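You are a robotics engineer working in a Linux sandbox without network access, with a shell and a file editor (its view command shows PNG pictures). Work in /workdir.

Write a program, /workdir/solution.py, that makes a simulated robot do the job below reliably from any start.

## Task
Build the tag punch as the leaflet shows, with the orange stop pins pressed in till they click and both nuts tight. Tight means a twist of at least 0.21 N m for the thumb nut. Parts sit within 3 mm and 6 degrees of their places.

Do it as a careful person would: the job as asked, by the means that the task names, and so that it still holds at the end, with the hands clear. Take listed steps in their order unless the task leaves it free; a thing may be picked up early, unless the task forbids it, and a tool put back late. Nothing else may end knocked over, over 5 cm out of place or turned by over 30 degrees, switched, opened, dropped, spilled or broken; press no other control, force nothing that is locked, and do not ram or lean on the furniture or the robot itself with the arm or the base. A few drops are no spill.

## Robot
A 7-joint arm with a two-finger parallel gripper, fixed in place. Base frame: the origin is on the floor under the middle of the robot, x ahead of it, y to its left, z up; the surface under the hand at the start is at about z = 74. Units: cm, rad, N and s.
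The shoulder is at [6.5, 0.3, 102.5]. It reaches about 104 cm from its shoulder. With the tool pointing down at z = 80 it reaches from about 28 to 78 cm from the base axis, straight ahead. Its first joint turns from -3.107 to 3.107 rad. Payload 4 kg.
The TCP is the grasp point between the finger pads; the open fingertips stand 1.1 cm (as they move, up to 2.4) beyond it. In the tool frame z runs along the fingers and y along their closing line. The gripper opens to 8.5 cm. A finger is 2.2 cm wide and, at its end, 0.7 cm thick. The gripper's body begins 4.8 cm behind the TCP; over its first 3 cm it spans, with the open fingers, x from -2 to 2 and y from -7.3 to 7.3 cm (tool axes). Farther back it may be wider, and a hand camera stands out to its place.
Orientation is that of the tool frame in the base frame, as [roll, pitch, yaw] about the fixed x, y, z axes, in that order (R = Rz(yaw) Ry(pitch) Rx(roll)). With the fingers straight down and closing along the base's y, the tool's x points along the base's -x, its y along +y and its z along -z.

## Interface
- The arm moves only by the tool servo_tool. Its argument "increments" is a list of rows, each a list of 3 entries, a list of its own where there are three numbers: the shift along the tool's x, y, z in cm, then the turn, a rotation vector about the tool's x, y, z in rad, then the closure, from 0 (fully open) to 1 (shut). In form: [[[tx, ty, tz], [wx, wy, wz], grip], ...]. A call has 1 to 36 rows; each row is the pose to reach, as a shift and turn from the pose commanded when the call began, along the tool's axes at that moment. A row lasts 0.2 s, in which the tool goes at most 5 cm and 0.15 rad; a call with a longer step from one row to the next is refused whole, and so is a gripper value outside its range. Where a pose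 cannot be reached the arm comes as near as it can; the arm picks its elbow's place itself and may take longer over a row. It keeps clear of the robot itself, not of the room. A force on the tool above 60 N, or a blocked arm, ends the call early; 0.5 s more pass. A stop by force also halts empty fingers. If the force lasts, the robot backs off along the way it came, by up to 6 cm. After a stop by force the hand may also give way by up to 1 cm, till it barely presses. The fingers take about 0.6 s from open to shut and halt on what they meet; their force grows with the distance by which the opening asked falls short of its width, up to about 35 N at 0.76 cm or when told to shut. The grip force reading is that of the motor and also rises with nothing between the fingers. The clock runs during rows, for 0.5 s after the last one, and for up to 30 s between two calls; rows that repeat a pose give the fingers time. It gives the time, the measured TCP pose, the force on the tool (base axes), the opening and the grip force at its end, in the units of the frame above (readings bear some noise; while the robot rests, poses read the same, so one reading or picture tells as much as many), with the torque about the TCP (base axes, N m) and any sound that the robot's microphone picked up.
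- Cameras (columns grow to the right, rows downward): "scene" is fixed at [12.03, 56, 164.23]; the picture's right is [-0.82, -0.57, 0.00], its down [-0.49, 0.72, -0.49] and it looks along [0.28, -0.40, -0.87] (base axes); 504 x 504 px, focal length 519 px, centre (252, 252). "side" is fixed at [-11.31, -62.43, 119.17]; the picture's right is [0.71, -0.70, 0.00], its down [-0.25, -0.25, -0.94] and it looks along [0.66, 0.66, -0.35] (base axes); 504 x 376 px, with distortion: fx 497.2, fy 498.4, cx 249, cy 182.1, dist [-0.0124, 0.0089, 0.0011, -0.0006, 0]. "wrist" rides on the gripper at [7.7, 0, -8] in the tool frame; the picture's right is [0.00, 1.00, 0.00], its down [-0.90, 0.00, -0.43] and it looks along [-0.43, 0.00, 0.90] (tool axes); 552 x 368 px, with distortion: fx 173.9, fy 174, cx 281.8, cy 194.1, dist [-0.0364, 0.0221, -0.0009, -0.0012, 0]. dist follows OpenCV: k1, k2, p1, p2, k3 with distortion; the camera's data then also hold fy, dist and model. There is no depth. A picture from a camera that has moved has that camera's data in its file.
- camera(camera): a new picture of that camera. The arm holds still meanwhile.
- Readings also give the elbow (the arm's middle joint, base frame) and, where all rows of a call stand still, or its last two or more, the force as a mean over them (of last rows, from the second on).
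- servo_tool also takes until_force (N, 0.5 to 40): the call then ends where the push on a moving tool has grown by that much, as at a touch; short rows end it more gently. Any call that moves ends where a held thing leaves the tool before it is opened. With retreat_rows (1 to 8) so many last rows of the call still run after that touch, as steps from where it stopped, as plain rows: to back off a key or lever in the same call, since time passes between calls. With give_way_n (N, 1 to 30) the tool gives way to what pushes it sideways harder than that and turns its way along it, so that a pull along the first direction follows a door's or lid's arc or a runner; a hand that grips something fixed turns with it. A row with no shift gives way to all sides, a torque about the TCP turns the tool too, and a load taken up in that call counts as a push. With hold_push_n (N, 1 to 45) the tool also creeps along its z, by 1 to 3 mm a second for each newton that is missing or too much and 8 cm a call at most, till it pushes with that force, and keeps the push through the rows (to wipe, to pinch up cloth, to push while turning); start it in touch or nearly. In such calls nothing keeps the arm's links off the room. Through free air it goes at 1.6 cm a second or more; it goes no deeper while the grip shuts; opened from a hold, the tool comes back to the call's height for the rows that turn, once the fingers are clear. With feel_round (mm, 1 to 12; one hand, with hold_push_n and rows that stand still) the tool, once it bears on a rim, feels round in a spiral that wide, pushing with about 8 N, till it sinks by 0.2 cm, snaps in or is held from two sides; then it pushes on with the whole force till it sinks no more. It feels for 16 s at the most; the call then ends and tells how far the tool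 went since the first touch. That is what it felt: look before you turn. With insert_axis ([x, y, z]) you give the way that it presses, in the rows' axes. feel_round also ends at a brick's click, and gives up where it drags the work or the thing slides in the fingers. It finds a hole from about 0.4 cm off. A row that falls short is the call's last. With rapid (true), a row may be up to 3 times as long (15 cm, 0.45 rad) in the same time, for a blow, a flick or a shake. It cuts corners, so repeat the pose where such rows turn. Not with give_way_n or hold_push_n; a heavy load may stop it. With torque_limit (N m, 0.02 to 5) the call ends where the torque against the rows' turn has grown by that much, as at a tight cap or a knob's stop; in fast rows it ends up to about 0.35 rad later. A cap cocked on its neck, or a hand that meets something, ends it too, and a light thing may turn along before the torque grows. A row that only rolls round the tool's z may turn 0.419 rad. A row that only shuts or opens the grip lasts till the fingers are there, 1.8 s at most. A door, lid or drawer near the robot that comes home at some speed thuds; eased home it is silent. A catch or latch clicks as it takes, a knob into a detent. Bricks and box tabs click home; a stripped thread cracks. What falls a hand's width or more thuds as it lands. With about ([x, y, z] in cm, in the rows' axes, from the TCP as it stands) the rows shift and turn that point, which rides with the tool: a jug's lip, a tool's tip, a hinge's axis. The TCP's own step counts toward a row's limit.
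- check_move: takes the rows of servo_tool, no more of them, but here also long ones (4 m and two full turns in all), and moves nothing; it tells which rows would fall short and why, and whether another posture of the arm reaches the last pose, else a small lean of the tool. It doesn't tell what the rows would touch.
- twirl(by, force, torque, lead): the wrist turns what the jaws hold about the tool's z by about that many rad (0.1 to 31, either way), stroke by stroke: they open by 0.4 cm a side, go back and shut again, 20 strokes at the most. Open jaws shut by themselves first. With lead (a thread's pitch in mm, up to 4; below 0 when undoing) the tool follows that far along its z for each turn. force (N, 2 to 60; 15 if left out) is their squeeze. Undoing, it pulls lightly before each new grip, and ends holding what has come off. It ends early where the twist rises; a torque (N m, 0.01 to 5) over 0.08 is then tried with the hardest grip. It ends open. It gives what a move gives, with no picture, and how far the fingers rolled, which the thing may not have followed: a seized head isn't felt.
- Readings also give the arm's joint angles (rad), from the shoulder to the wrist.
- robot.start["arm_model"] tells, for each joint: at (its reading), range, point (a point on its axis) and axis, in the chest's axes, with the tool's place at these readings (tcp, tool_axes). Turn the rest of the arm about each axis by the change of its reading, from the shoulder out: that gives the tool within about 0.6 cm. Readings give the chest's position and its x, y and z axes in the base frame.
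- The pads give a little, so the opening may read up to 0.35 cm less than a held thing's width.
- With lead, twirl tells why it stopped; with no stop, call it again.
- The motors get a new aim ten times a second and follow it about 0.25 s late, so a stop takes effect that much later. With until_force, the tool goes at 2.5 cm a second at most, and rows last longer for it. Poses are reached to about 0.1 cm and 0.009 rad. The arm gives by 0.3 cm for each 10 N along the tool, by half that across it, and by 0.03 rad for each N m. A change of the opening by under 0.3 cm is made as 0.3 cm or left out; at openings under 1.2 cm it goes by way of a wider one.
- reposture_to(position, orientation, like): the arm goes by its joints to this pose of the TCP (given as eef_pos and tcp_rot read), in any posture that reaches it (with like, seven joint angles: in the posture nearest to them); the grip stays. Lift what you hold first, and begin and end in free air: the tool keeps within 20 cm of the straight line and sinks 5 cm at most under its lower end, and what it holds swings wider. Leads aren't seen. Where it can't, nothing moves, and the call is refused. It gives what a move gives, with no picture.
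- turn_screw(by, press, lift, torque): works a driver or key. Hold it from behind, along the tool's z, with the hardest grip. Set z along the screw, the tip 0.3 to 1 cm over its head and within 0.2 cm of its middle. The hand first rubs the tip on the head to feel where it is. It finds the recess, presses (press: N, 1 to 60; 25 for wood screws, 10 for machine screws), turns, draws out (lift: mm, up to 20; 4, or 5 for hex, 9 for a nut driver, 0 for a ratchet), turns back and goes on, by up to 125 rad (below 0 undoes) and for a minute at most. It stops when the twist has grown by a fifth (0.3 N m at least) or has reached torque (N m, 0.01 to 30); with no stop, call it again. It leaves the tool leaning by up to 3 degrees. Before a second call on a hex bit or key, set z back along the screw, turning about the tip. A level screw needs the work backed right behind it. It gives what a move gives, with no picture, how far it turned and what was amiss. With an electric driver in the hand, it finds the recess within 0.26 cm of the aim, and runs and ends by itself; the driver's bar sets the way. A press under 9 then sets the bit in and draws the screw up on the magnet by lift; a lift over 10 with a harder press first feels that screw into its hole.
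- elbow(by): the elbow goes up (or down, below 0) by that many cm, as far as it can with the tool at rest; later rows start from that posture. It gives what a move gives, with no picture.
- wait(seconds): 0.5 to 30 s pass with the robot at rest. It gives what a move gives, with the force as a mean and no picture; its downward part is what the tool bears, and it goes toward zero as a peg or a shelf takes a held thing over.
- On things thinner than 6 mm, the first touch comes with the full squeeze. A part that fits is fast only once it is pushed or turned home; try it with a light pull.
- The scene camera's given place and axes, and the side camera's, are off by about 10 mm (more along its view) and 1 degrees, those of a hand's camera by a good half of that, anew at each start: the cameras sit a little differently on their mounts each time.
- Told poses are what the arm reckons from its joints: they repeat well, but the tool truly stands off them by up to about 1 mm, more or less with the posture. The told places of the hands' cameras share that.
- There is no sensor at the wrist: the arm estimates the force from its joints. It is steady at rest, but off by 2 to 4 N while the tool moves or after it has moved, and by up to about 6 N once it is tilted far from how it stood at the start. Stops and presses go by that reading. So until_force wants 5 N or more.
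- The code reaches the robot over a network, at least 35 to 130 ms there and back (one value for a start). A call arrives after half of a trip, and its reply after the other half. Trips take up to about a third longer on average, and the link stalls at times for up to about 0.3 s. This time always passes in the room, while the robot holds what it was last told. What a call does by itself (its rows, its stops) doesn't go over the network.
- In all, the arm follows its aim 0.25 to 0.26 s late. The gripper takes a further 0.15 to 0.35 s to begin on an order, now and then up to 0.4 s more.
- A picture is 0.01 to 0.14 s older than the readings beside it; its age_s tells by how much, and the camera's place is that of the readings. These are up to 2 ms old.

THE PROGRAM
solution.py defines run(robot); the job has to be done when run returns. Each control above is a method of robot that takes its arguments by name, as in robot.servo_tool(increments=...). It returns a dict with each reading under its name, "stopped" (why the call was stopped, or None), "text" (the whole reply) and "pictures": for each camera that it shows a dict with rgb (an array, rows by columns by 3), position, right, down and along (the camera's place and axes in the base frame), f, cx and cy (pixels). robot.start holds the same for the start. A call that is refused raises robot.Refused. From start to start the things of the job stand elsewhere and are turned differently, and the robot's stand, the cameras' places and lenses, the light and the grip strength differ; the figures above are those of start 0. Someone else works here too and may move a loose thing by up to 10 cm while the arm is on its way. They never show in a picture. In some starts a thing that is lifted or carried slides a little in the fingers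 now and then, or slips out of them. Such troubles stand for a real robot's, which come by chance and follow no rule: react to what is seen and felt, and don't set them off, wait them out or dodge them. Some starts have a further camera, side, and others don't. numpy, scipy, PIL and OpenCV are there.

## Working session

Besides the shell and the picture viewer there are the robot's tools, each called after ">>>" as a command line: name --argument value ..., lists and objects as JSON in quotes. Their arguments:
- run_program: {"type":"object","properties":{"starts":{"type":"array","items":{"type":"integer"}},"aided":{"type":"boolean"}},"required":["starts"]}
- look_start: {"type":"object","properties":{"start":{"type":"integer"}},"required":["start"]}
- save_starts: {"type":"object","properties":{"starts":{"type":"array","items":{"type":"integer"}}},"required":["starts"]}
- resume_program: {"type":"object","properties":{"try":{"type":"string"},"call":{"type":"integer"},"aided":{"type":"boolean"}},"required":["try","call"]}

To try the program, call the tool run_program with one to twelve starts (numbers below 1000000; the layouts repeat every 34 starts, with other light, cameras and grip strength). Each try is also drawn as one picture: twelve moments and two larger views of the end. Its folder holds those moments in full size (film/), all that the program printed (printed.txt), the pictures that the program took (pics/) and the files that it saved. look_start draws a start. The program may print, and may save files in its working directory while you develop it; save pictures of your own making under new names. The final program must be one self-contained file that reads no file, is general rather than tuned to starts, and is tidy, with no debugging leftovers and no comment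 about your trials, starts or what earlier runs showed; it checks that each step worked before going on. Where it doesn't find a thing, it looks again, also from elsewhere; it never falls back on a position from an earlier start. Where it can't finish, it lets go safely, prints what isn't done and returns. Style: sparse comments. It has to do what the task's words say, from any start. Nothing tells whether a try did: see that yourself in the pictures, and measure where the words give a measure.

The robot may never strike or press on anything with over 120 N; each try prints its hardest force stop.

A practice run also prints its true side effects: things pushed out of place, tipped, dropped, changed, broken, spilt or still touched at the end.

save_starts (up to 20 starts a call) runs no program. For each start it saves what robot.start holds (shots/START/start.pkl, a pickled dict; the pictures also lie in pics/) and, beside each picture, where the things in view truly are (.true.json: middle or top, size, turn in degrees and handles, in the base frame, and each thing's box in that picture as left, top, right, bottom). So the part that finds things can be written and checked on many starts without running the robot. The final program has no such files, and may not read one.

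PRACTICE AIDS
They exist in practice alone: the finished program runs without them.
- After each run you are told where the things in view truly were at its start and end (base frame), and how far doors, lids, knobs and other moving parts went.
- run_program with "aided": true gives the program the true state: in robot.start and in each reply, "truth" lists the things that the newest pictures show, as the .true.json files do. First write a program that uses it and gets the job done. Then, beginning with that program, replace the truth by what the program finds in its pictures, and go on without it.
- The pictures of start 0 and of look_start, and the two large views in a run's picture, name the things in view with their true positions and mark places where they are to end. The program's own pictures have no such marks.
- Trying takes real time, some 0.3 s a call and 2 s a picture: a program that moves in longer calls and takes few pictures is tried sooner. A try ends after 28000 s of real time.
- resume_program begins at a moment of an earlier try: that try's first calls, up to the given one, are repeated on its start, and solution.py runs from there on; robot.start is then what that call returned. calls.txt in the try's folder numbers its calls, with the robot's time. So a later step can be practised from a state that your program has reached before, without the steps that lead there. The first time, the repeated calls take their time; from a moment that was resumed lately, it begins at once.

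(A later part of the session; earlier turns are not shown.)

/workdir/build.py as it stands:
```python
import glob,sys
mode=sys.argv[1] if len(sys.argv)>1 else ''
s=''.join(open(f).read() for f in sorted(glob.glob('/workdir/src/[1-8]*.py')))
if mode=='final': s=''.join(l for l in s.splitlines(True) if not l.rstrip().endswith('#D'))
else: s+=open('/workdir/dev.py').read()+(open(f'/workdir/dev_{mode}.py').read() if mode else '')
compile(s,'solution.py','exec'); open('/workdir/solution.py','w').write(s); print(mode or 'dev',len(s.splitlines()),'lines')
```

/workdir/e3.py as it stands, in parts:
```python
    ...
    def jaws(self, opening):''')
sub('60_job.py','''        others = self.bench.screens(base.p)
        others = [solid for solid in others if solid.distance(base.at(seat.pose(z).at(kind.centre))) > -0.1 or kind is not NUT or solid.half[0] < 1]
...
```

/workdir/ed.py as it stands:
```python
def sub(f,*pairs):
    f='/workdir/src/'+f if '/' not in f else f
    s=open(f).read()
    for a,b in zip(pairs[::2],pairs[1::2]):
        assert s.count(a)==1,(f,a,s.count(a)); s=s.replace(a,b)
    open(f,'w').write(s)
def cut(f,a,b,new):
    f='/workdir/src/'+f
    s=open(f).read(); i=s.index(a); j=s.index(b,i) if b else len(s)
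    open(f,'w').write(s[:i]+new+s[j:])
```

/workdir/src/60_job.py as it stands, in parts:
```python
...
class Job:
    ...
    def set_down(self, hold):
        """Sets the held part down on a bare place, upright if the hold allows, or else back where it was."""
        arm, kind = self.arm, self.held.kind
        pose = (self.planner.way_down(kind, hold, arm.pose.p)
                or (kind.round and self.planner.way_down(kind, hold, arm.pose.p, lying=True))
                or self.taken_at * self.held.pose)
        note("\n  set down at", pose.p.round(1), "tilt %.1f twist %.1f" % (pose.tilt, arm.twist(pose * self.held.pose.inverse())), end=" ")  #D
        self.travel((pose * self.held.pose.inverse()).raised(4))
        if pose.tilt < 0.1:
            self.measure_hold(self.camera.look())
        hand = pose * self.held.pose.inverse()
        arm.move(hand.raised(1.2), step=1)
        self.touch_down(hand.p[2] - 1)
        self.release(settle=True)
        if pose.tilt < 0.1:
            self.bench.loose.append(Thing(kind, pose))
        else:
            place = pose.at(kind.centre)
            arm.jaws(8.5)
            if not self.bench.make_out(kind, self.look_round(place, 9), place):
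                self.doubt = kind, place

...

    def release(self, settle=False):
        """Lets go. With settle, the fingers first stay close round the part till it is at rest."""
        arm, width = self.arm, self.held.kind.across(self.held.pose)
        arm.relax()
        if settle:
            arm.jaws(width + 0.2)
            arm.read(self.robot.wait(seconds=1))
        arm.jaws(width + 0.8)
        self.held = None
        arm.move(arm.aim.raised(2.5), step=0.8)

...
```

```bash
cd /workdir; cat src/45_bench.py src/50_room.py
```

```text
# ---------------------------------------------------------------- what stands on the table

FIXED = 1e-3
WIDE = (8, 6, 4, 3, 2, 1.5, 1.5)
ROLLING = [FIXED, 0.3, 0.3, 0.1, FIXED, FIXED]


def solids_of(things):
    return [solid for thing in things for solid in thing.solids]


def settle(kind, pose, views, others):
    """Fits a part that rests near this pose. A plate may lie aslant."""
    if kind.round:
        return fit(kind, pose, views, [0.3, 0.3, 0.01, FIXED, FIXED, FIXED], others, (2, 1.5, 1.5))
    best = fit(kind, pose, views, [0.5, 0.5, 0.05, FIXED, FIXED, 0.04], others, WIDE[2:])
    if kind.stand and 0.2 < best[1] < (0.75 if kind.plain else 0.97):
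        for roll, pitch in [(roll, pitch) for roll in (0, -0.3, 0.3) for pitch in (0, -0.09, 0.09)]:
            guess = level((*best[0].p[:2], TABLE + 0.6), best[0].yaw) * Pose(R=turn([roll, pitch, 0]))
            tried = fit(kind, guess, views, [0.5, 0.5, 0.6, 0.2, 0.06, 0.04], others, WIDE[1:])
            if tried[1] > best[1] + 0.02:
                best = tried
            if best[1] > 0.97:
                break
    return best


def slid_along(kind, pose, view, others):
    """The place along its length where a plate fits much better than at pose, or None. Its long edges fit anywhere."""
    if kind.round:
        return None
    guesses = [pose] + [align(kind, pose * Pose((x, 0, 0)), [view], (1, 0, 0), others) for x in range(-8, 9, 2)]
    fits = [fit(kind, guess, [view], [0.3, 0.2, 0.1, 0.02, 0.05, 0.02], others, pivot=kind.centre) for guess in guesses]
    best, support = max(fits, key=lambda entry: entry[1])
    note("along[%.2f %.2f %.1f]" % (fits[0][1], support, pose.local(best.p)[0]), end=" ")  #D
    return best if support > max(fits[0][1] + 0.1, 0.5) and apart(best.p, pose.p) > 0.5 else None


def fit_leaflet(guesses, views):
    best = guesses[0], 0.0
    for guess in guesses:
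        best = max(best, fit(LEAFLET, guess, views, [1, 0.5, 0.5, 0.02, FIXED, 0.03], (), WIDE), key=lambda entry: entry[1])
        if best[1] > 0.75:
            break
    note("leaflet %.2f" % best[1], best[0].p.round(1), round(best[0].yaw, 2))  #D
    return Thing(LEAFLET, best[0])


def attitudes(kind, yaw):
    """The ways in which a part may have come to rest."""
    if not kind.round:
        return [turn(yaw * UP) @ turn([roll, pitch, 0])
                for roll in (0, -0.3, 0.3, -0.6, 0.6) for pitch in (0, -0.1, 0.1, -0.2, 0.2)]
    rings = ((0, 1), (0.45, 6), (1.0, 8), (1.5, 10)) if kind.reversible else ((0, 1), (0.3, 5), (1.45, 16), (1.9, 8), (np.pi, 1))
    return [turn(2 * np.pi * k / count * UP) @ turn([0, tilt, 0]) for tilt, count in rings for k in range(count)]


def plain_rest(kind, pose):
    """The upright pose, or the one lying on the bare table, that a round part's pose is close to, and its slack."""
    x, y, z = middle = pose.at(kind.centre)
    axis = pose.R[:, 2]
    if axis[2] > 0.95:
        on_table = z - kind.centre[2] < TABLE + 0.25
        yield Pose((x, y, TABLE) if on_table else middle - kind.centre), [0.3, 0.3, FIXED if on_table else 0.2] + [FIXED] * 3
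    elif abs(axis[2]) < 0.35 and z < TABLE + kind.width / 2 + 0.7:
        yield kind.lying(np.arctan2(axis[1], axis[0])).moved((x, y, TABLE)), ROLLING


def tumble(kind, guesses, views, others):
    """Fits a part freely from each of these guesses; gives the best pose, and how well it is borne out."""
    free = [0.5, 0.5, 0.5] + ([0.4, 0.4, FIXED] if kind.round else [0.2, 0.08, 0.05])

    def tried(pose, slack, reaches=(3, 2, 1.5, 1.5)):
        pose, support = fit(kind, pose, views, slack, others, reaches, kind.centre)
        sunk = TABLE - min(solid.placed(pose).skin(0.5)[:, 2].min() for solid in kind.solids)
        return support * min(1.0, 0.4 + likeness(kind, pose, views, others)) - max(sunk - 0.15, 0), pose

    first = sorted((tried(pose, free, (5, 3) if kind.round else WIDE[:4]) for pose in guesses), key=score_of)[::-1]
    support, pose = max((tried(pose, free) for _, pose in first[:5]), key=score_of)
    if kind.reversible and pose.R[2, 2] < 0:
        pose = pose * kind.flip
    if kind is PIN:
        support, pose = max((support, pose), tried(pose * kind.flip, free), key=score_of)
    # Where it fits nearly as well, a round part is taken to stand upright, or to lie on the bare table.
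    starts = [pose] + [guess for guess in guesses if kind in (PIN, PUNCH) and guess.tilt > 1.3]
    plain = [tried(*rest) for start in starts if kind.round for rest in plain_rest(kind, start)]
    if plain:
        plain_support, plain_pose = max(plain, key=score_of)
        if plain_support > support - (0.15 if kind in (PIN, PUNCH) else 0.08) or pose.R[2, 2] > 0.998:
            return max(support, plain_support), plain_pose
    return support, pose


def right_way_round(pin, views, others):
    """A pin's outline is much the same end for end; its bright shank tells."""
    this, other = (likeness(SHANK, pose, views, others + [PIN.body.placed(pose)]) for pose in (pin, pin * PIN.flip))
    note("shank %.2f %.2f" % (this, other), end="")  #D
    return pin * PIN.flip if other > this + 0.15 else pin


def in_the_open(punch, views):
    """Whether the table shows on both sides of a lying punch's shank."""
    shank, across = punch.at(np.outer(np.arange(0.5, 3.5, 0.5), UP)), 0.7 * unit(np.cross(punch.R[:, 2], UP))
    return all(np.mean([view.shade(view.project(side)[None], "green") for view in views]) > 0.6
               for side in (shank + across, shank - across))


class Bench:
    def __init__(self):
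        self.base = self.leaflet = self.outline = None
        self.loose, self.fitted, self.clutter, self.bare = [], [], np.zeros((0, 3)), []

    def stack(self, base=None):
        return [Thing(part.kind, (base or self.base.pose) * part.pose) for part in self.fitted]

    def things(self, but=None):
        return [thing for thing in [self.base, self.leaflet, *self.stack(), *self.loose] if thing is not but]

    def screens(self, near, but=None):
        """The solids that may hide a part at this place."""
        return solids_of(thing for thing in self.things(but) if apart(thing.middle, near) < 22)

    def obstacles(self, but=None):
        """What the hand has to keep clear of; not the part that it is to take, nor the rack right under that."""
        floor = lowest(but.kind.solids, but.pose) + 0.2 if but else TABLE
        return Obstacles(self.things(but), self.clutter[self.clutter[:, 2] > floor] + 0.2 * UP)

    def lay_out(self, views):
        """Finds the table top, the leaflet and the base; at first the base also serves to calibrate the camera."""
        plan = Plan(views, (35, 10), 85, 0.5)
        self.outline, leaflets = plan.table(), plan.leaflets()
        plan = Plan(views, (35, 10), 85, 0.5, Thing(LEAFLET, leaflets[0]).solids)
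        guesses = [level(pose.at(BASE.centre * (1, 1, 0)), pose.yaw + flip) * Pose(BASE.centre * (-1, -1, 0))
                   for _, pose in plan.peaks(BASE, Pose(), plan.mask(self.outline), 5) for flip in (0, np.pi)]
        if self.base:
            guesses = [self.base.pose] + [pose for pose in guesses if apart(pose.p, self.base.pose.p) < 16
                                          and angle_between(pose, self.base.pose) < np.pi / 2]
        camera = views[0].camera
        mount, found = camera.mount, []
        for guess in guesses:
            camera.mount = mount
            found.append((*fit(BASE, guess, views, [0.5, 0.5, 0.01, FIXED, FIXED, 0.03], solids_of(self.stack(guess)),
                               WIDE, calibrate=not self.base), camera.mount))
        pose, support, camera.mount = max(found, key=lambda entry: entry[1])
        note("base", [round(entry[1], 2) for entry in found], pose.p, round(pose.yaw, 3))  #D
        if support < (0.5 if self.base else 0.55):
            camera.mount = mount
            raise Setback("the base is not to be seen")
        self.base = Thing(BASE, level((*pose.p[:2], TABLE), pose.yaw))
        self.leaflet = fit_leaflet(leaflets, views)

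    def take_stock(self, views, kinds):
        """Finds these loose parts where they stand as laid out, the large ones first, and what else lies about."""
        known, self.loose, self.outline = self.loose, [], Plan(views, (35, 10), 85, 0.5).table()
        self.leaflet = fit_leaflet([self.leaflet.pose], views)
        coarse, fine = (Plan(views, self.base.pose.p, 64, step, self.leaflet.solids) for step in (0.4, 0.25))
        self.bare = coarse.bare_places(self.outline)
        kinds = [BLOCK, STAND] + kinds
        for kind in sorted(dict.fromkeys(kinds), key=lambda kind: kind.round):
            plan, count = fine if kind.round else coarse, kinds.count(kind)
            holders = [thing for thing in self.loose if thing.kind is HOLDERS.get(kind)]
            allowed = plan.mask(self.outline) & ~plan.under([thing for thing in [self.base, *self.loose] if thing not in holders], 0.3)
            guesses = plan.peaks(kind, Pose(kind.stand * UP), allowed, count + (7 if kind.round else 2 if kind.stand else 3))
            guesses += [(0.3, Pose(holder.pose.at((x, 0, kind.stand)))) for holder in holders for x in NESTS[holder.kind]]
            guesses += [(0.3, thing.pose) for thing in known if thing.kind is kind and not thing.views]
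            found = []
            for match, pose in guesses:
                if match > (0.25 if kind.round else 0.18):
                    pose, support = settle(kind, pose, views, self.screens(pose.p))
                    if kind.round or likeness(kind, pose, views, self.screens(pose.p)) > 0.2:
                        found.append((support + 0.4 * match, pose, support))
            found = distinct(kind, sorted(found, key=score_of, reverse=True))
            note("  ", kind.name, *["%.2f/%.2f" % (entry[2], (entry[0] - entry[2]) / 0.4) for entry in found[:count + 1]], end=";")  #D
            self.loose += [Thing(kind, pose) for _, pose, support in found[:count] if support > 0.55]
        self.clutter = np.zeros((0, 3))
        for colour, height in (("wood", 1.2), ("red", 2.4), ("blue", 2.4)):
            shown = (coarse.layer(colour, height)[0] > 0.5) & coarse.mask(self.outline) & ~coarse.under(self.things(), 0.5)
            shown = cv2.morphologyEx(shown.astype(np.uint8), cv2.MORPH_OPEN, np.ones((2, 2))) > 0
            self.clutter = np.vstack([self.clutter, coarse.cells[shown] + height * UP])
        note("clutter", len(self.clutter))  #D

    def patches(self, kind, views, near, span, step, count):
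        """Maps what lies about near, without the known things of a part's colour, and finds patches like that part."""
        alike = [thing for thing in self.things() if thing.kind.colour in (kind.colour, "white")
                 or (thing.kind is BASE and kind.colour == "grey")]
        studs = [stud.placed(self.base.pose) for stud in STUDS if kind.colour == "grey"]
        covers = solids_of(thing for thing in self.stack() if thing.kind.colour != kind.colour)
        plan = Plan(views, near, span, step, solids_of(alike) + studs, covers)
        x, y, _ = np.moveaxis(level(self.leaflet.pose.p, self.leaflet.pose.yaw).local(plan.cells), -1, 0)
        easel = (np.abs(x) < 22.5) & (y > 0)
        return plan.patches(kind, plan.mask(self.outline) & ~easel, plan.under([self.base], 0.5), count)

    def leads(self, kind, views, near):
        """Places where a missing part may lie, the likeliest first."""
        patches = self.patches(kind, views, near, *((48, 0.25, 20) if kind.round else (60, 0.5, 2)))
        found = [(score, pose.at(kind.centre)) for score, pose in patches]
        found.sort(key=lambda entry: apart(entry[1], near) / 80 - entry[0])
        note("leads", *["%.2f%s" % (score, place.round(1)) for score, place in found[:6]])  #D
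        return [place for _, place in found]

    def borne(self, thing):
        """Whether a part in this pose would rest on something, and not lie within anything."""
        skin = np.vstack([solid.skin(0.4) for solid in thing.solids])
        others = self.screens(thing.middle)
        blocks = [solid for solid in others if not (solid.round and thing.kind.holes and solid.half[0] < 0.65)]
        gaps = np.min([skin[:, 2] - TABLE] + [solid.distance(skin) for solid in others], 0)
        props = skin[gaps < 0.35, :2].astype(np.float32)
        steady = len(props) > 0 and cv2.pointPolygonTest(cv2.convexHull(props), thing.middle[:2].tolist(), True) > -1.5
        on_clutter = skin[:, 2].min() < TABLE + 2.9 and thing.solids[0].distance(self.clutter).min(initial=9) < 1.5
        return (steady or on_clutter) and all(solid.distance(thing.middle) > 0 for solid in blocks)

    def posts_through(self, thing):
        """The middles of those of a part's holes that have a post in them."""
        holes = [thing.pose.at((x, y, thing.kind.centre[2])) for x, y, _ in thing.kind.holes]
        return [hole for hole in holes for x in POSTS
                if apart(hole, self.base.pose.at((x, 0, 0))) < 0.6 and hole[2] < TABLE + STUD_TOP + 0.3]

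    def crowding(self, things):
        """The other loose parts that lie close to these."""
        return [other for other in self.loose if other.kind not in (things[0].kind, BLOCK, STAND)
                and any(other.solids[0].distance(thing.middle) < 5 for thing in things)]

    def make_out(self, kind, views, place):
        """Looks for a part near place, in whatever attitude, and takes it into stock; tells whether it is there."""
        others, starts, found = self.screens(place), [], []
        for match, patch in self.patches(kind, views, place, *((8, 0.15, 3) if kind.round else (22, 0.4, 1))):
            if patch.tilt > 1:
                starts.append((match, [patch * Pose(shift * UP) for shift in (0, -0.5, 0.5, -1, 1)]))
            else:
                middle = patch.at(kind.centre)
                starts.append((match, [Pose(middle, axes) * Pose(-kind.centre) for axes in attitudes(kind, patch.yaw)]))
        if not kind.round and apart(place, self.base.middle) < 12:
            starts.append((0.0, [self.base.pose.raised(z) for z in np.arange(BASE_TOP, STUD_TOP + 0.5, 0.6)]))
        for match, guesses in starts:
            support, pose = tumble(kind, guesses, views, others)
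            if kind is PIN:
                pose = right_way_round(pose, views, others)
            thing, evidence = Thing(kind, pose, tuple(views)), support + 0.5 * match
            note("   made out %.2f" % match, guesses[0].at(kind.centre).round(1), "-> %.2f" % support, thing.middle.round(2), pose.R[:, 2].round(2), self.borne(thing))  #D
            shown = sum(len(view.edges(kind, pose, others)[0]) for view in views)
            clear = support > 0.6 or evidence > (0.66 if thing.faint and in_the_open(pose, views) else 0.85)
            if shown > 40 and clear and self.borne(thing):
                found.append((evidence, thing))
        if found:
            thing = max(found, key=score_of)[1]
            for view in views: snap(view, kind, thing.pose, others)  #D
            self.loose.append(thing)
            self.clutter = self.clutter[thing.solids[0].distance(self.clutter) > 0.5]
        return bool(found)

    def sighted(self, seat, views, z):
        """The height at which a part is seen at its seat, where it should stand at z; None if it is not there."""
        kind, base = seat.kind, self.base.pose
        others = solids_of(thing for thing in [self.base, *self.stack()] if thing.kind is not NUT)
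        slack = [0.02, 0.02, 0.3, FIXED, FIXED if kind.round else 0.03, 0.003]
        found = fit(kind, base * seat.pose(z), views, slack, others)
        if found[1] < 0.8:
            tried = [fit(kind, base * seat.pose(guess), views, slack, others)
                     for guess in np.arange(z - 0.8, seat.gates[0] + 0.5, 0.4)]
            found = max([found] + tried, key=lambda entry: entry[1] - 0.12 * (entry is not found))
        pose, support = found
        shade = likeness(kind, pose, views, others)
        note("seen[%.2f %.2f %s]" % (support, shade, (base.local(pose.p) - (seat.x, seat.y, z)).round(2)), end=" ")  #D
        snap(views[0], kind, pose, others)  #D
        return base.local(pose.p)[2] if support > max(0.35, 0.68 - 0.5 * shade) and pose.tilt < 0.03 else None

    def filled(self, seat, views):
        """Whether a part is seen in this seat. A pin counts even if it still has to be pressed home."""
        proud = 0.3 * (seat.kind is PIN)
        z = self.sighted(seat, views, seat.z + proud)
        return z is not None and abs(z - seat.z - proud) < 0.4 + proud

    def refit(self, thing, views):
        """Corrects a loose part's pose by close pictures; tells whether the part still shows there."""
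        kind, others, pose = thing.kind, self.screens(thing.middle, thing), thing.pose
        slack = [0.3, 0.3, 0.005, FIXED, FIXED, FIXED if kind.round else 0.03]
        if thing.rolling:
            slack = ROLLING
        elif thing.fallen:
            slack[2] = 0.3
        elif kind is HEAD_PLATE or (not kind.round and (pose.tilt > 0.02 or thing.views)):
            slack[2:5] = 0.2, 0.1, 0.03
        if not thing.fallen:
            pose = align(kind, pose, views, (0.5, 0.5, 0), others)
        pose, support = fit(kind, pose, views + list(thing.views if thing.fallen else ()), slack, others, pivot=kind.centre)
        note("[%.2f %s]" % (support, (pose.p - thing.pose.p).round(2)), end=" ")  #D
        snap(views[-1], kind, pose, others)  #D
        newest = views[-1:] if len(views[-1].edges(kind, pose, others)[0]) > 20 else views
        support = fit(kind, pose, newest, [0.05, 0.05] + [FIXED] * 4, others, (1.5,))[1]
        # In the hand's shadow a dark part shows hardly any edges, and a shiny one loses its colour.
        if support < (0.25 if thing.faint else 0.42) and likeness(kind, pose, newest, others) < 0.6:
            return False
        thing.pose = pose
        return True

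    def refit_base(self, views, load=(), calibrate=False):
        """Corrects the base's pose. One picture may show little of it, so a large shift has to fit much better."""
        others = [Solid(solid.frame, solid.half + 0.2, solid.round)
                  for solid in self.screens(self.base.middle, self.base) + list(load)]
        loose = [0.2, 0.2, 0.003, 1e-4, 1e-4, 0.02]
        slack = loose if len(views) > 1 else [0.05, 0.05, 0.003, 1e-4, 1e-4, 0.002]
        pose, support = fit(BASE, self.base.pose, views, slack, others, calibrate=calibrate)
        if support < 0.6:
            shifted = fit(BASE, self.base.pose, views, loose, others, WIDE[1:])
            if shifted[1] > max(support + 0.2, 0.7):
                pose, support = shifted
        note("base[%.2f %s %.3f]" % (support, self.base.pose.local(pose.p)[:2].round(2), wrap(pose.yaw - self.base.pose.yaw)), end=" ")  #D
        if support < 0.45:
            raise Setback("the base is not where it was seen")
        self.base.pose = pose


# ---------------------------------------------------------------- keeping clear

class Obstacles:
    """What the hand has to keep clear of, as a cloud of points."""

    def __init__(self, things, clutter):
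        solids = [(solid, {LEAFLET: 1.2, STAND: 0.25}.get(thing.kind, 0.6)) for thing in things for solid in thing.solids]
        solids += [(stud.placed(thing.pose), 0.6) for thing in things if thing.kind is BASE for stud in STUDS]
        self.points = np.vstack([clutter] + [solid.skin(spacing) for solid, spacing in solids])

    def room(self, hand, opening, load=()):
        """The least gap around the hand. The fingertips may come close to what lies under them."""
        fingers = [solid.placed(Pose((0, 0, -0.4))) for solid in finger_solids(opening)[1:]]
        body = finger_solids(opening)[:1] + HAND_BODY
        local = hand.local(self.points)
        local = local[(np.abs(local[:, :2]) < 14).all(1) & (local[:, 2] < 10) & (local[:, 2] > -38)]
        least = 3.0
        for solids, spare in ((fingers, 0.0), (body, 0.2), (load, 0.0)):
            for solid in solids:
                least = min(least, lowest([solid], hand) - TABLE + 0.6 - 6 * spare,
                            solid.distance(local).min(initial=9) - spare)
        return least

    def least_room(self, hands, opening, load=(), enough=0.0):
        least = 3.0
        for hand in hands:
            least = min(least, self.room(hand, opening, load))
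            if least < enough:
                break
        return least
```

```bash
cd /workdir; cat src/55_grips.py; cat lg2.py
```

```text
# ---------------------------------------------------------------- choosing how to hold a part

AMPLE, SCANT = 0.55, 0.15
CAMERA = (7.7, 0, -8)


@dataclass
class Grip:
    hold: Pose  # the part, in the hand's frame
    twin: Pose  # a turn that leaves the part looking the same
    opening: float

    def hand(self, pose):
        return pose * self.twin * self.hold.inverse()


def hold_at(kind, lean, tips):
    axes = hand_axes(0, lean)
    return Pose(tips - finger_reach(kind.width) * axes[:, 2], axes).inverse()


def seating_holds(kind):
    """For each lean, the holds that leave the part's foot free, with their costs."""
    for lean in (0, 0.1, -0.1, 0.2, -0.2, 0.3, -0.3, 0.4, 0.5, 0.6, 0.7, 0.8):
        # A leaning hand is shifted so that the lower corners of its fingertips take the part.
        aside = 0.8 * np.sign(lean) if kind is WASHER else np.clip(1.8 * lean, -0.5, 0.5)
        tips = np.array([aside, 0, kind.grip + 1.1 * abs(np.sin(lean))])
        shifts = [(x, 0, z) for x in ((0,) if kind.round else (0, 1.5, -1.5, 3, -3, 4.5, -4.5))
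                  for z in ((0, 0.2) if kind is WASHER else (0,) if kind.round else (0, 0.3))]
        yield [(5 * abs(lean) + 0.4 * abs(x) + 3 * z, hold_at(kind, lean, tips + (x, y, z))) for x, y, z in shifts]


def righting_holds(kind):
    """For each lean, the holds in which the pads cover enough of a round part, with their costs."""
    length = 2 * kind.body.half[2]
    axis = kind.centre + np.outer(np.linspace(-0.48, 0.48, 13), length * UP)
    for lean in np.arange(-15, 16) * np.pi / 20:
        axes, holds = hand_axes(0, lean), []
        for across in (0, -0.4, 0.4, -0.8, 0.8):
            for deep in (-0.2, 0, 0.15, 0.3, 0.45, 0.7):
                hold = hold_at(kind, lean, kind.centre + axes @ (across, 0, deep))
                x, _, z = hold.at(axis).T
                covered = np.mean((np.abs(x) < 1.05) & (z < finger_reach(kind.width) - 0.03))
                if covered * length > min(0.55, 0.7 * length):
                    holds.append((lean ** 2 + 0.5 * (lean < -0.5) + 2.5 * (1 - covered) + 0.5 * abs(across) - deep, hold))
        yield holds


def endwise_holds(kind):
    """The holds by a round part's two ends, with their costs."""
    for side in (1, -1):
        axes = np.array([[0, 0, 1.0], [side, 0, 0], [0, side, 0]])
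        yield [(4 + abs(across) - deep,
                Pose(kind.height / 2 * UP + axes @ (across, 0, deep - finger_reach(kind.height)), axes).inverse())
               for across in (0, -0.4, 0.4, -0.8, 0.8) for deep in (0.1, 0.25, 0.5)]


def spins_of(kind):
    return np.arange(0, 2 * np.pi, np.pi / 12 if kind.round else np.pi)


def best_of(options, room_of):
    """The cheapest option with ample room, or else the one with the most."""
    best, most = None, SCANT
    for _, option in sorted(options, key=score_of):
        room = room_of(option, most)
        if room >= AMPLE:
            return option
        if room > most + 0.03:
            best, most = option, room
    return best


def sunk(hand, opening):
    """How far the fingertips would have to go into the table; they may just graze it."""
    return max(0.0, TABLE - 0.08 - lowest(finger_solids(opening)[1:3] + finger_solids(opening)[5:7], hand))


class Planner:
    def __init__(self, arm, bench):
        self.arm, self.bench = arm, bench
        self.shunned = []  # poses that the hand failed to get to

    def awkward(self, hand, target=None, screens=()):
        blind = target is not None and hidden(np.array([target]), hand.at(CAMERA), screens, 0.6)[0]
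        failed = sum(ramp(apart(hand.p, pose.p), 6, 0) * ramp(angle_between(hand, pose), 0.6, 0) for pose in self.shunned)
        return 0.12 * self.arm.twist(hand) ** 2 + 1.5 * blind + 4 * failed

    def way_in(self, seat, hold, opening):
        """The turn about the seat's axis that lets the hand bring a part down to it, or None."""
        base, obstacles = self.bench.base.pose, self.bench.obstacles()
        posts = self.bench.base.solids[1:] if seat.gates[0] < POST_TOP else []
        heights = np.arange(seat.z + seat.drop, STUD_TOP + 2, 1.0)
        options = []
        for spin in spins_of(seat.kind):
            hands = [base * seat.pose(z, spin) * hold.inverse() for z in heights]
            if self.arm.reaches(hands[0]) and self.arm.reaches(hands[0].raised(seat.gates[0] + 1 - heights[0])):
                cost = self.awkward(hands[0].raised(2), (base * seat.pose(seat.gates[0])).p, posts)
                options.append((cost + 0.3 * abs(np.cos(spin)), (spin, hands)))
        best = best_of(options, lambda option, least: obstacles.least_room(option[1], opening, enough=least))
        return best and best[0]

    def way_down(self, kind, hold, near, lying=False):
        """The pose in which a part held like this can be set down on a bare place, or None.

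        A lying part is best laid with its top away from the robot; from there it is righted most easily."""
        arm, width = self.arm, kind.across(hold)
        rest = kind.lying() * level((0, 0, 0), -np.arctan2(hold.R[2, 1], hold.R[2, 0])) if lying else Pose()
        short = sunk(Pose(TABLE * UP) * rest * hold.inverse(), width)
        if short > (0.6 if lying else 0.1):
            return None
        obstacles, options = self.bench.obstacles(), []
        for place, room in self.bench.bare:
            azimuth, radius = arm.polar(place)
            room = min([room] + [thing.solids[0].distance(place) for thing in self.bench.loose if apart(thing.middle, place) < 22])
            if 36 < radius < 66 and room > (4 if kind.round else 8):
                options.append((0.03 * apart(place, near) + 0.05 * abs(radius - 50) - 0.5 * min(room, 11), place, azimuth))
        poses = [(cost + lying * abs(twist), level(place + short * UP, azimuth + twist) * rest) for cost, place, azimuth
                 in sorted(options, key=score_of)[:14] for twist in (0, 0.6, -0.6, 1.1, -1.1, 1.5, -1.5, 1.9)]

        def room_of(pose, least):
            hands = [(pose * hold.inverse()).raised(by) for by in (0, 4, 12)]
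            load = [solid.placed(hold) for solid in kind.solids]
            return obstacles.least_room(hands, width + 1.2, load, least) if all(map(arm.reaches, hands)) else -1

        return best_of([(cost + self.awkward(pose * hold.inverse()), pose) for cost, pose in poses], room_of)

    def grip(self, thing, holds, serves):
        """A grip that takes the part where it lies, with one of these holds that serves what follows; or None."""
        kind, obstacles = thing.kind, self.bench.obstacles(thing)
        screens = self.bench.screens(thing.middle, thing)
        twins = [level((0, 0, 0), spin) for spin in spins_of(kind)]
        if thing.fallen:
            up = thing.pose.R[2]
            twins = [level((0, 0, 0), np.arctan2(up[1], up[0])) * twin for twin in twins]
            twins += [twin * kind.flip for twin in twins if kind.reversible]
        options, serving = [], {}
        for group in filter(None, holds):
            for twin in twins:
                axes = (thing.pose * twin * group[0][1].inverse()).R
                if axes[2, 2] > -0.35 or abs(axes[2, 1]) > (0.3 if kind.round else 0.7):
                    continue
                for cost, hold in group:
                    hand = Grip(hold, twin, 0).hand(thing.pose)
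                    if self.arm.reaches(hand) and self.arm.reaches(hand.raised(4)):
                        cost += self.awkward(hand, thing.middle, screens) + thing.fallen * (hand.tilt ** 2 + 6 * abs(axes[2, 1]))
                        options += [(cost + extra, Grip(hold, twin, kind.across(hold) + 2 * gap))
                                    for gap, extra in ((0.7, 0), (0.35, 0.6))]

        def room_of(grip, least):
            hand, width = grip.hand(thing.pose), kind.across(grip.hold)
            if serving.get(grip.hold) is False or sunk(hand, grip.opening) or sunk(hand, width):
                return -1
            room = obstacles.least_room(self.arm.shaft(hand, TABLE + 18), grip.opening, enough=least)
            if room > least:
                room = min(room, obstacles.room(hand, width) + 0.25)
            if room > least and grip.hold not in serving:
                serving[grip.hold] = serves(grip.hold) is not None
            return room if serving.get(grip.hold, True) else -1

        return best_of(options, room_of)

    def way_out(self, thing):
        """The shut hand on top of a cornered part, and the shift that draws the part into the open; or None."""
        obstacles, floor = self.bench.obstacles(thing), lowest([thing.kind.body], thing.pose)
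        top, hands, shifts = thing.middle + (thing.middle[2] - floor) * UP, [], []
        walls = obstacles.points[(obstacles.points[:, 2] > floor + 0.2) & (obstacles.points[:, 2] < floor + 8)]
        for angle in np.arange(0, 2 * np.pi, np.pi / 12):
            end = (top + 4 * flat(angle))[:2]
            edge = cv2.pointPolygonTest(self.bench.outline, end.tolist(), True)
            if edge > 2.5:
                shifts.append((-np.linalg.norm(walls[:, :2] - end, axis=1).min(initial=6), 4 * flat(angle)))
            for lean in (0, 0.2, -0.2, 0.4, -0.4, 0.6):
                axes = hand_axes(angle, lean)
                hand = Pose(top + axes @ (1.1 * np.sign(lean), 0, -finger_reach(0)), axes)
                if self.arm.reaches(hand) and obstacles.least_room(self.arm.shaft(hand, TABLE + 18), 0, enough=SCANT) > SCANT:
                    hands.append((self.awkward(hand) + 2 * abs(lean), hand))
        return best_of([(a + b, (hand, shift)) for a, hand in hands for b, shift in sorted(shifts, key=score_of)[:6]],
                       lambda way, least: obstacles.least_room(between(way[0], way[0].moved(way[1]), 0.5), 0, enough=least))

    def to_seat(self, thing, seat):
        return self.grip(thing, seating_holds(thing.kind), lambda hold: self.way_in(seat, hold, thing.kind.width + 0.8))

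    def to_table(self, thing, lying):
        kind = thing.kind
        holds = [*righting_holds(kind), *(endwise_holds(kind) if lying else ())] if kind.round else seating_holds(kind)
        return self.grip(thing, holds, lambda hold: self.way_down(kind, hold, thing.middle, lying))
import re,sys
def brief(run,pat):
    t=open(f'/workdir/runs/{run}/log.txt').read()
    out=[]
    for b in re.split(r'\n(?=[a-z ]+ t\d+ #\d+ )',t):
        if not re.search(pat,b[:30]): continue
        if not re.search('SETBACK|set down|search',b): continue
        L=[l for l in b.split('\n') if l.strip() and not (l.startswith('   made out') and (l.endswith('False') or float(re.search(r'-> (-?[\d.]+)',l)[1])<.45))]
        L=[re.sub(r'leads .*','leads',l) for l in L]
        out.append('\n'.join(l[:420] for l in L))
    return '\n'.join(out)
if __name__=='__main__':
    for r in sys.argv[2:]: print('=====',r); print(brief(r,sys.argv[1]))
```

```bash
cd /workdir; python3 - <<'E'
from ed import *
sub('60_job.py','self.release(settle=True)','self.release(gently=True)',
'''    def release(self, settle=False):
        """Lets go. With settle, the fingers first stay close round the part till it is at rest."""''',
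'''    def release(self, gently=False):
        """Lets go; if gently, the fingers first stay close round the part till it is at rest."""''',
'        if settle:','        if gently:')
E
python3 build.py; grep -n "gently" solution.py; df -h /workdir | tail -1; du -sh runs
```

```text
dev 1976 lines
1674:        self.release(gently=True)
1694:    def release(self, gently=False):
1695:        """Lets go; if gently, the fingers first stay close round the part till it is at rest."""
1698:        if gently:
/dev/vda        252G  5.8G   76G   8% /
3.9G	runs
```

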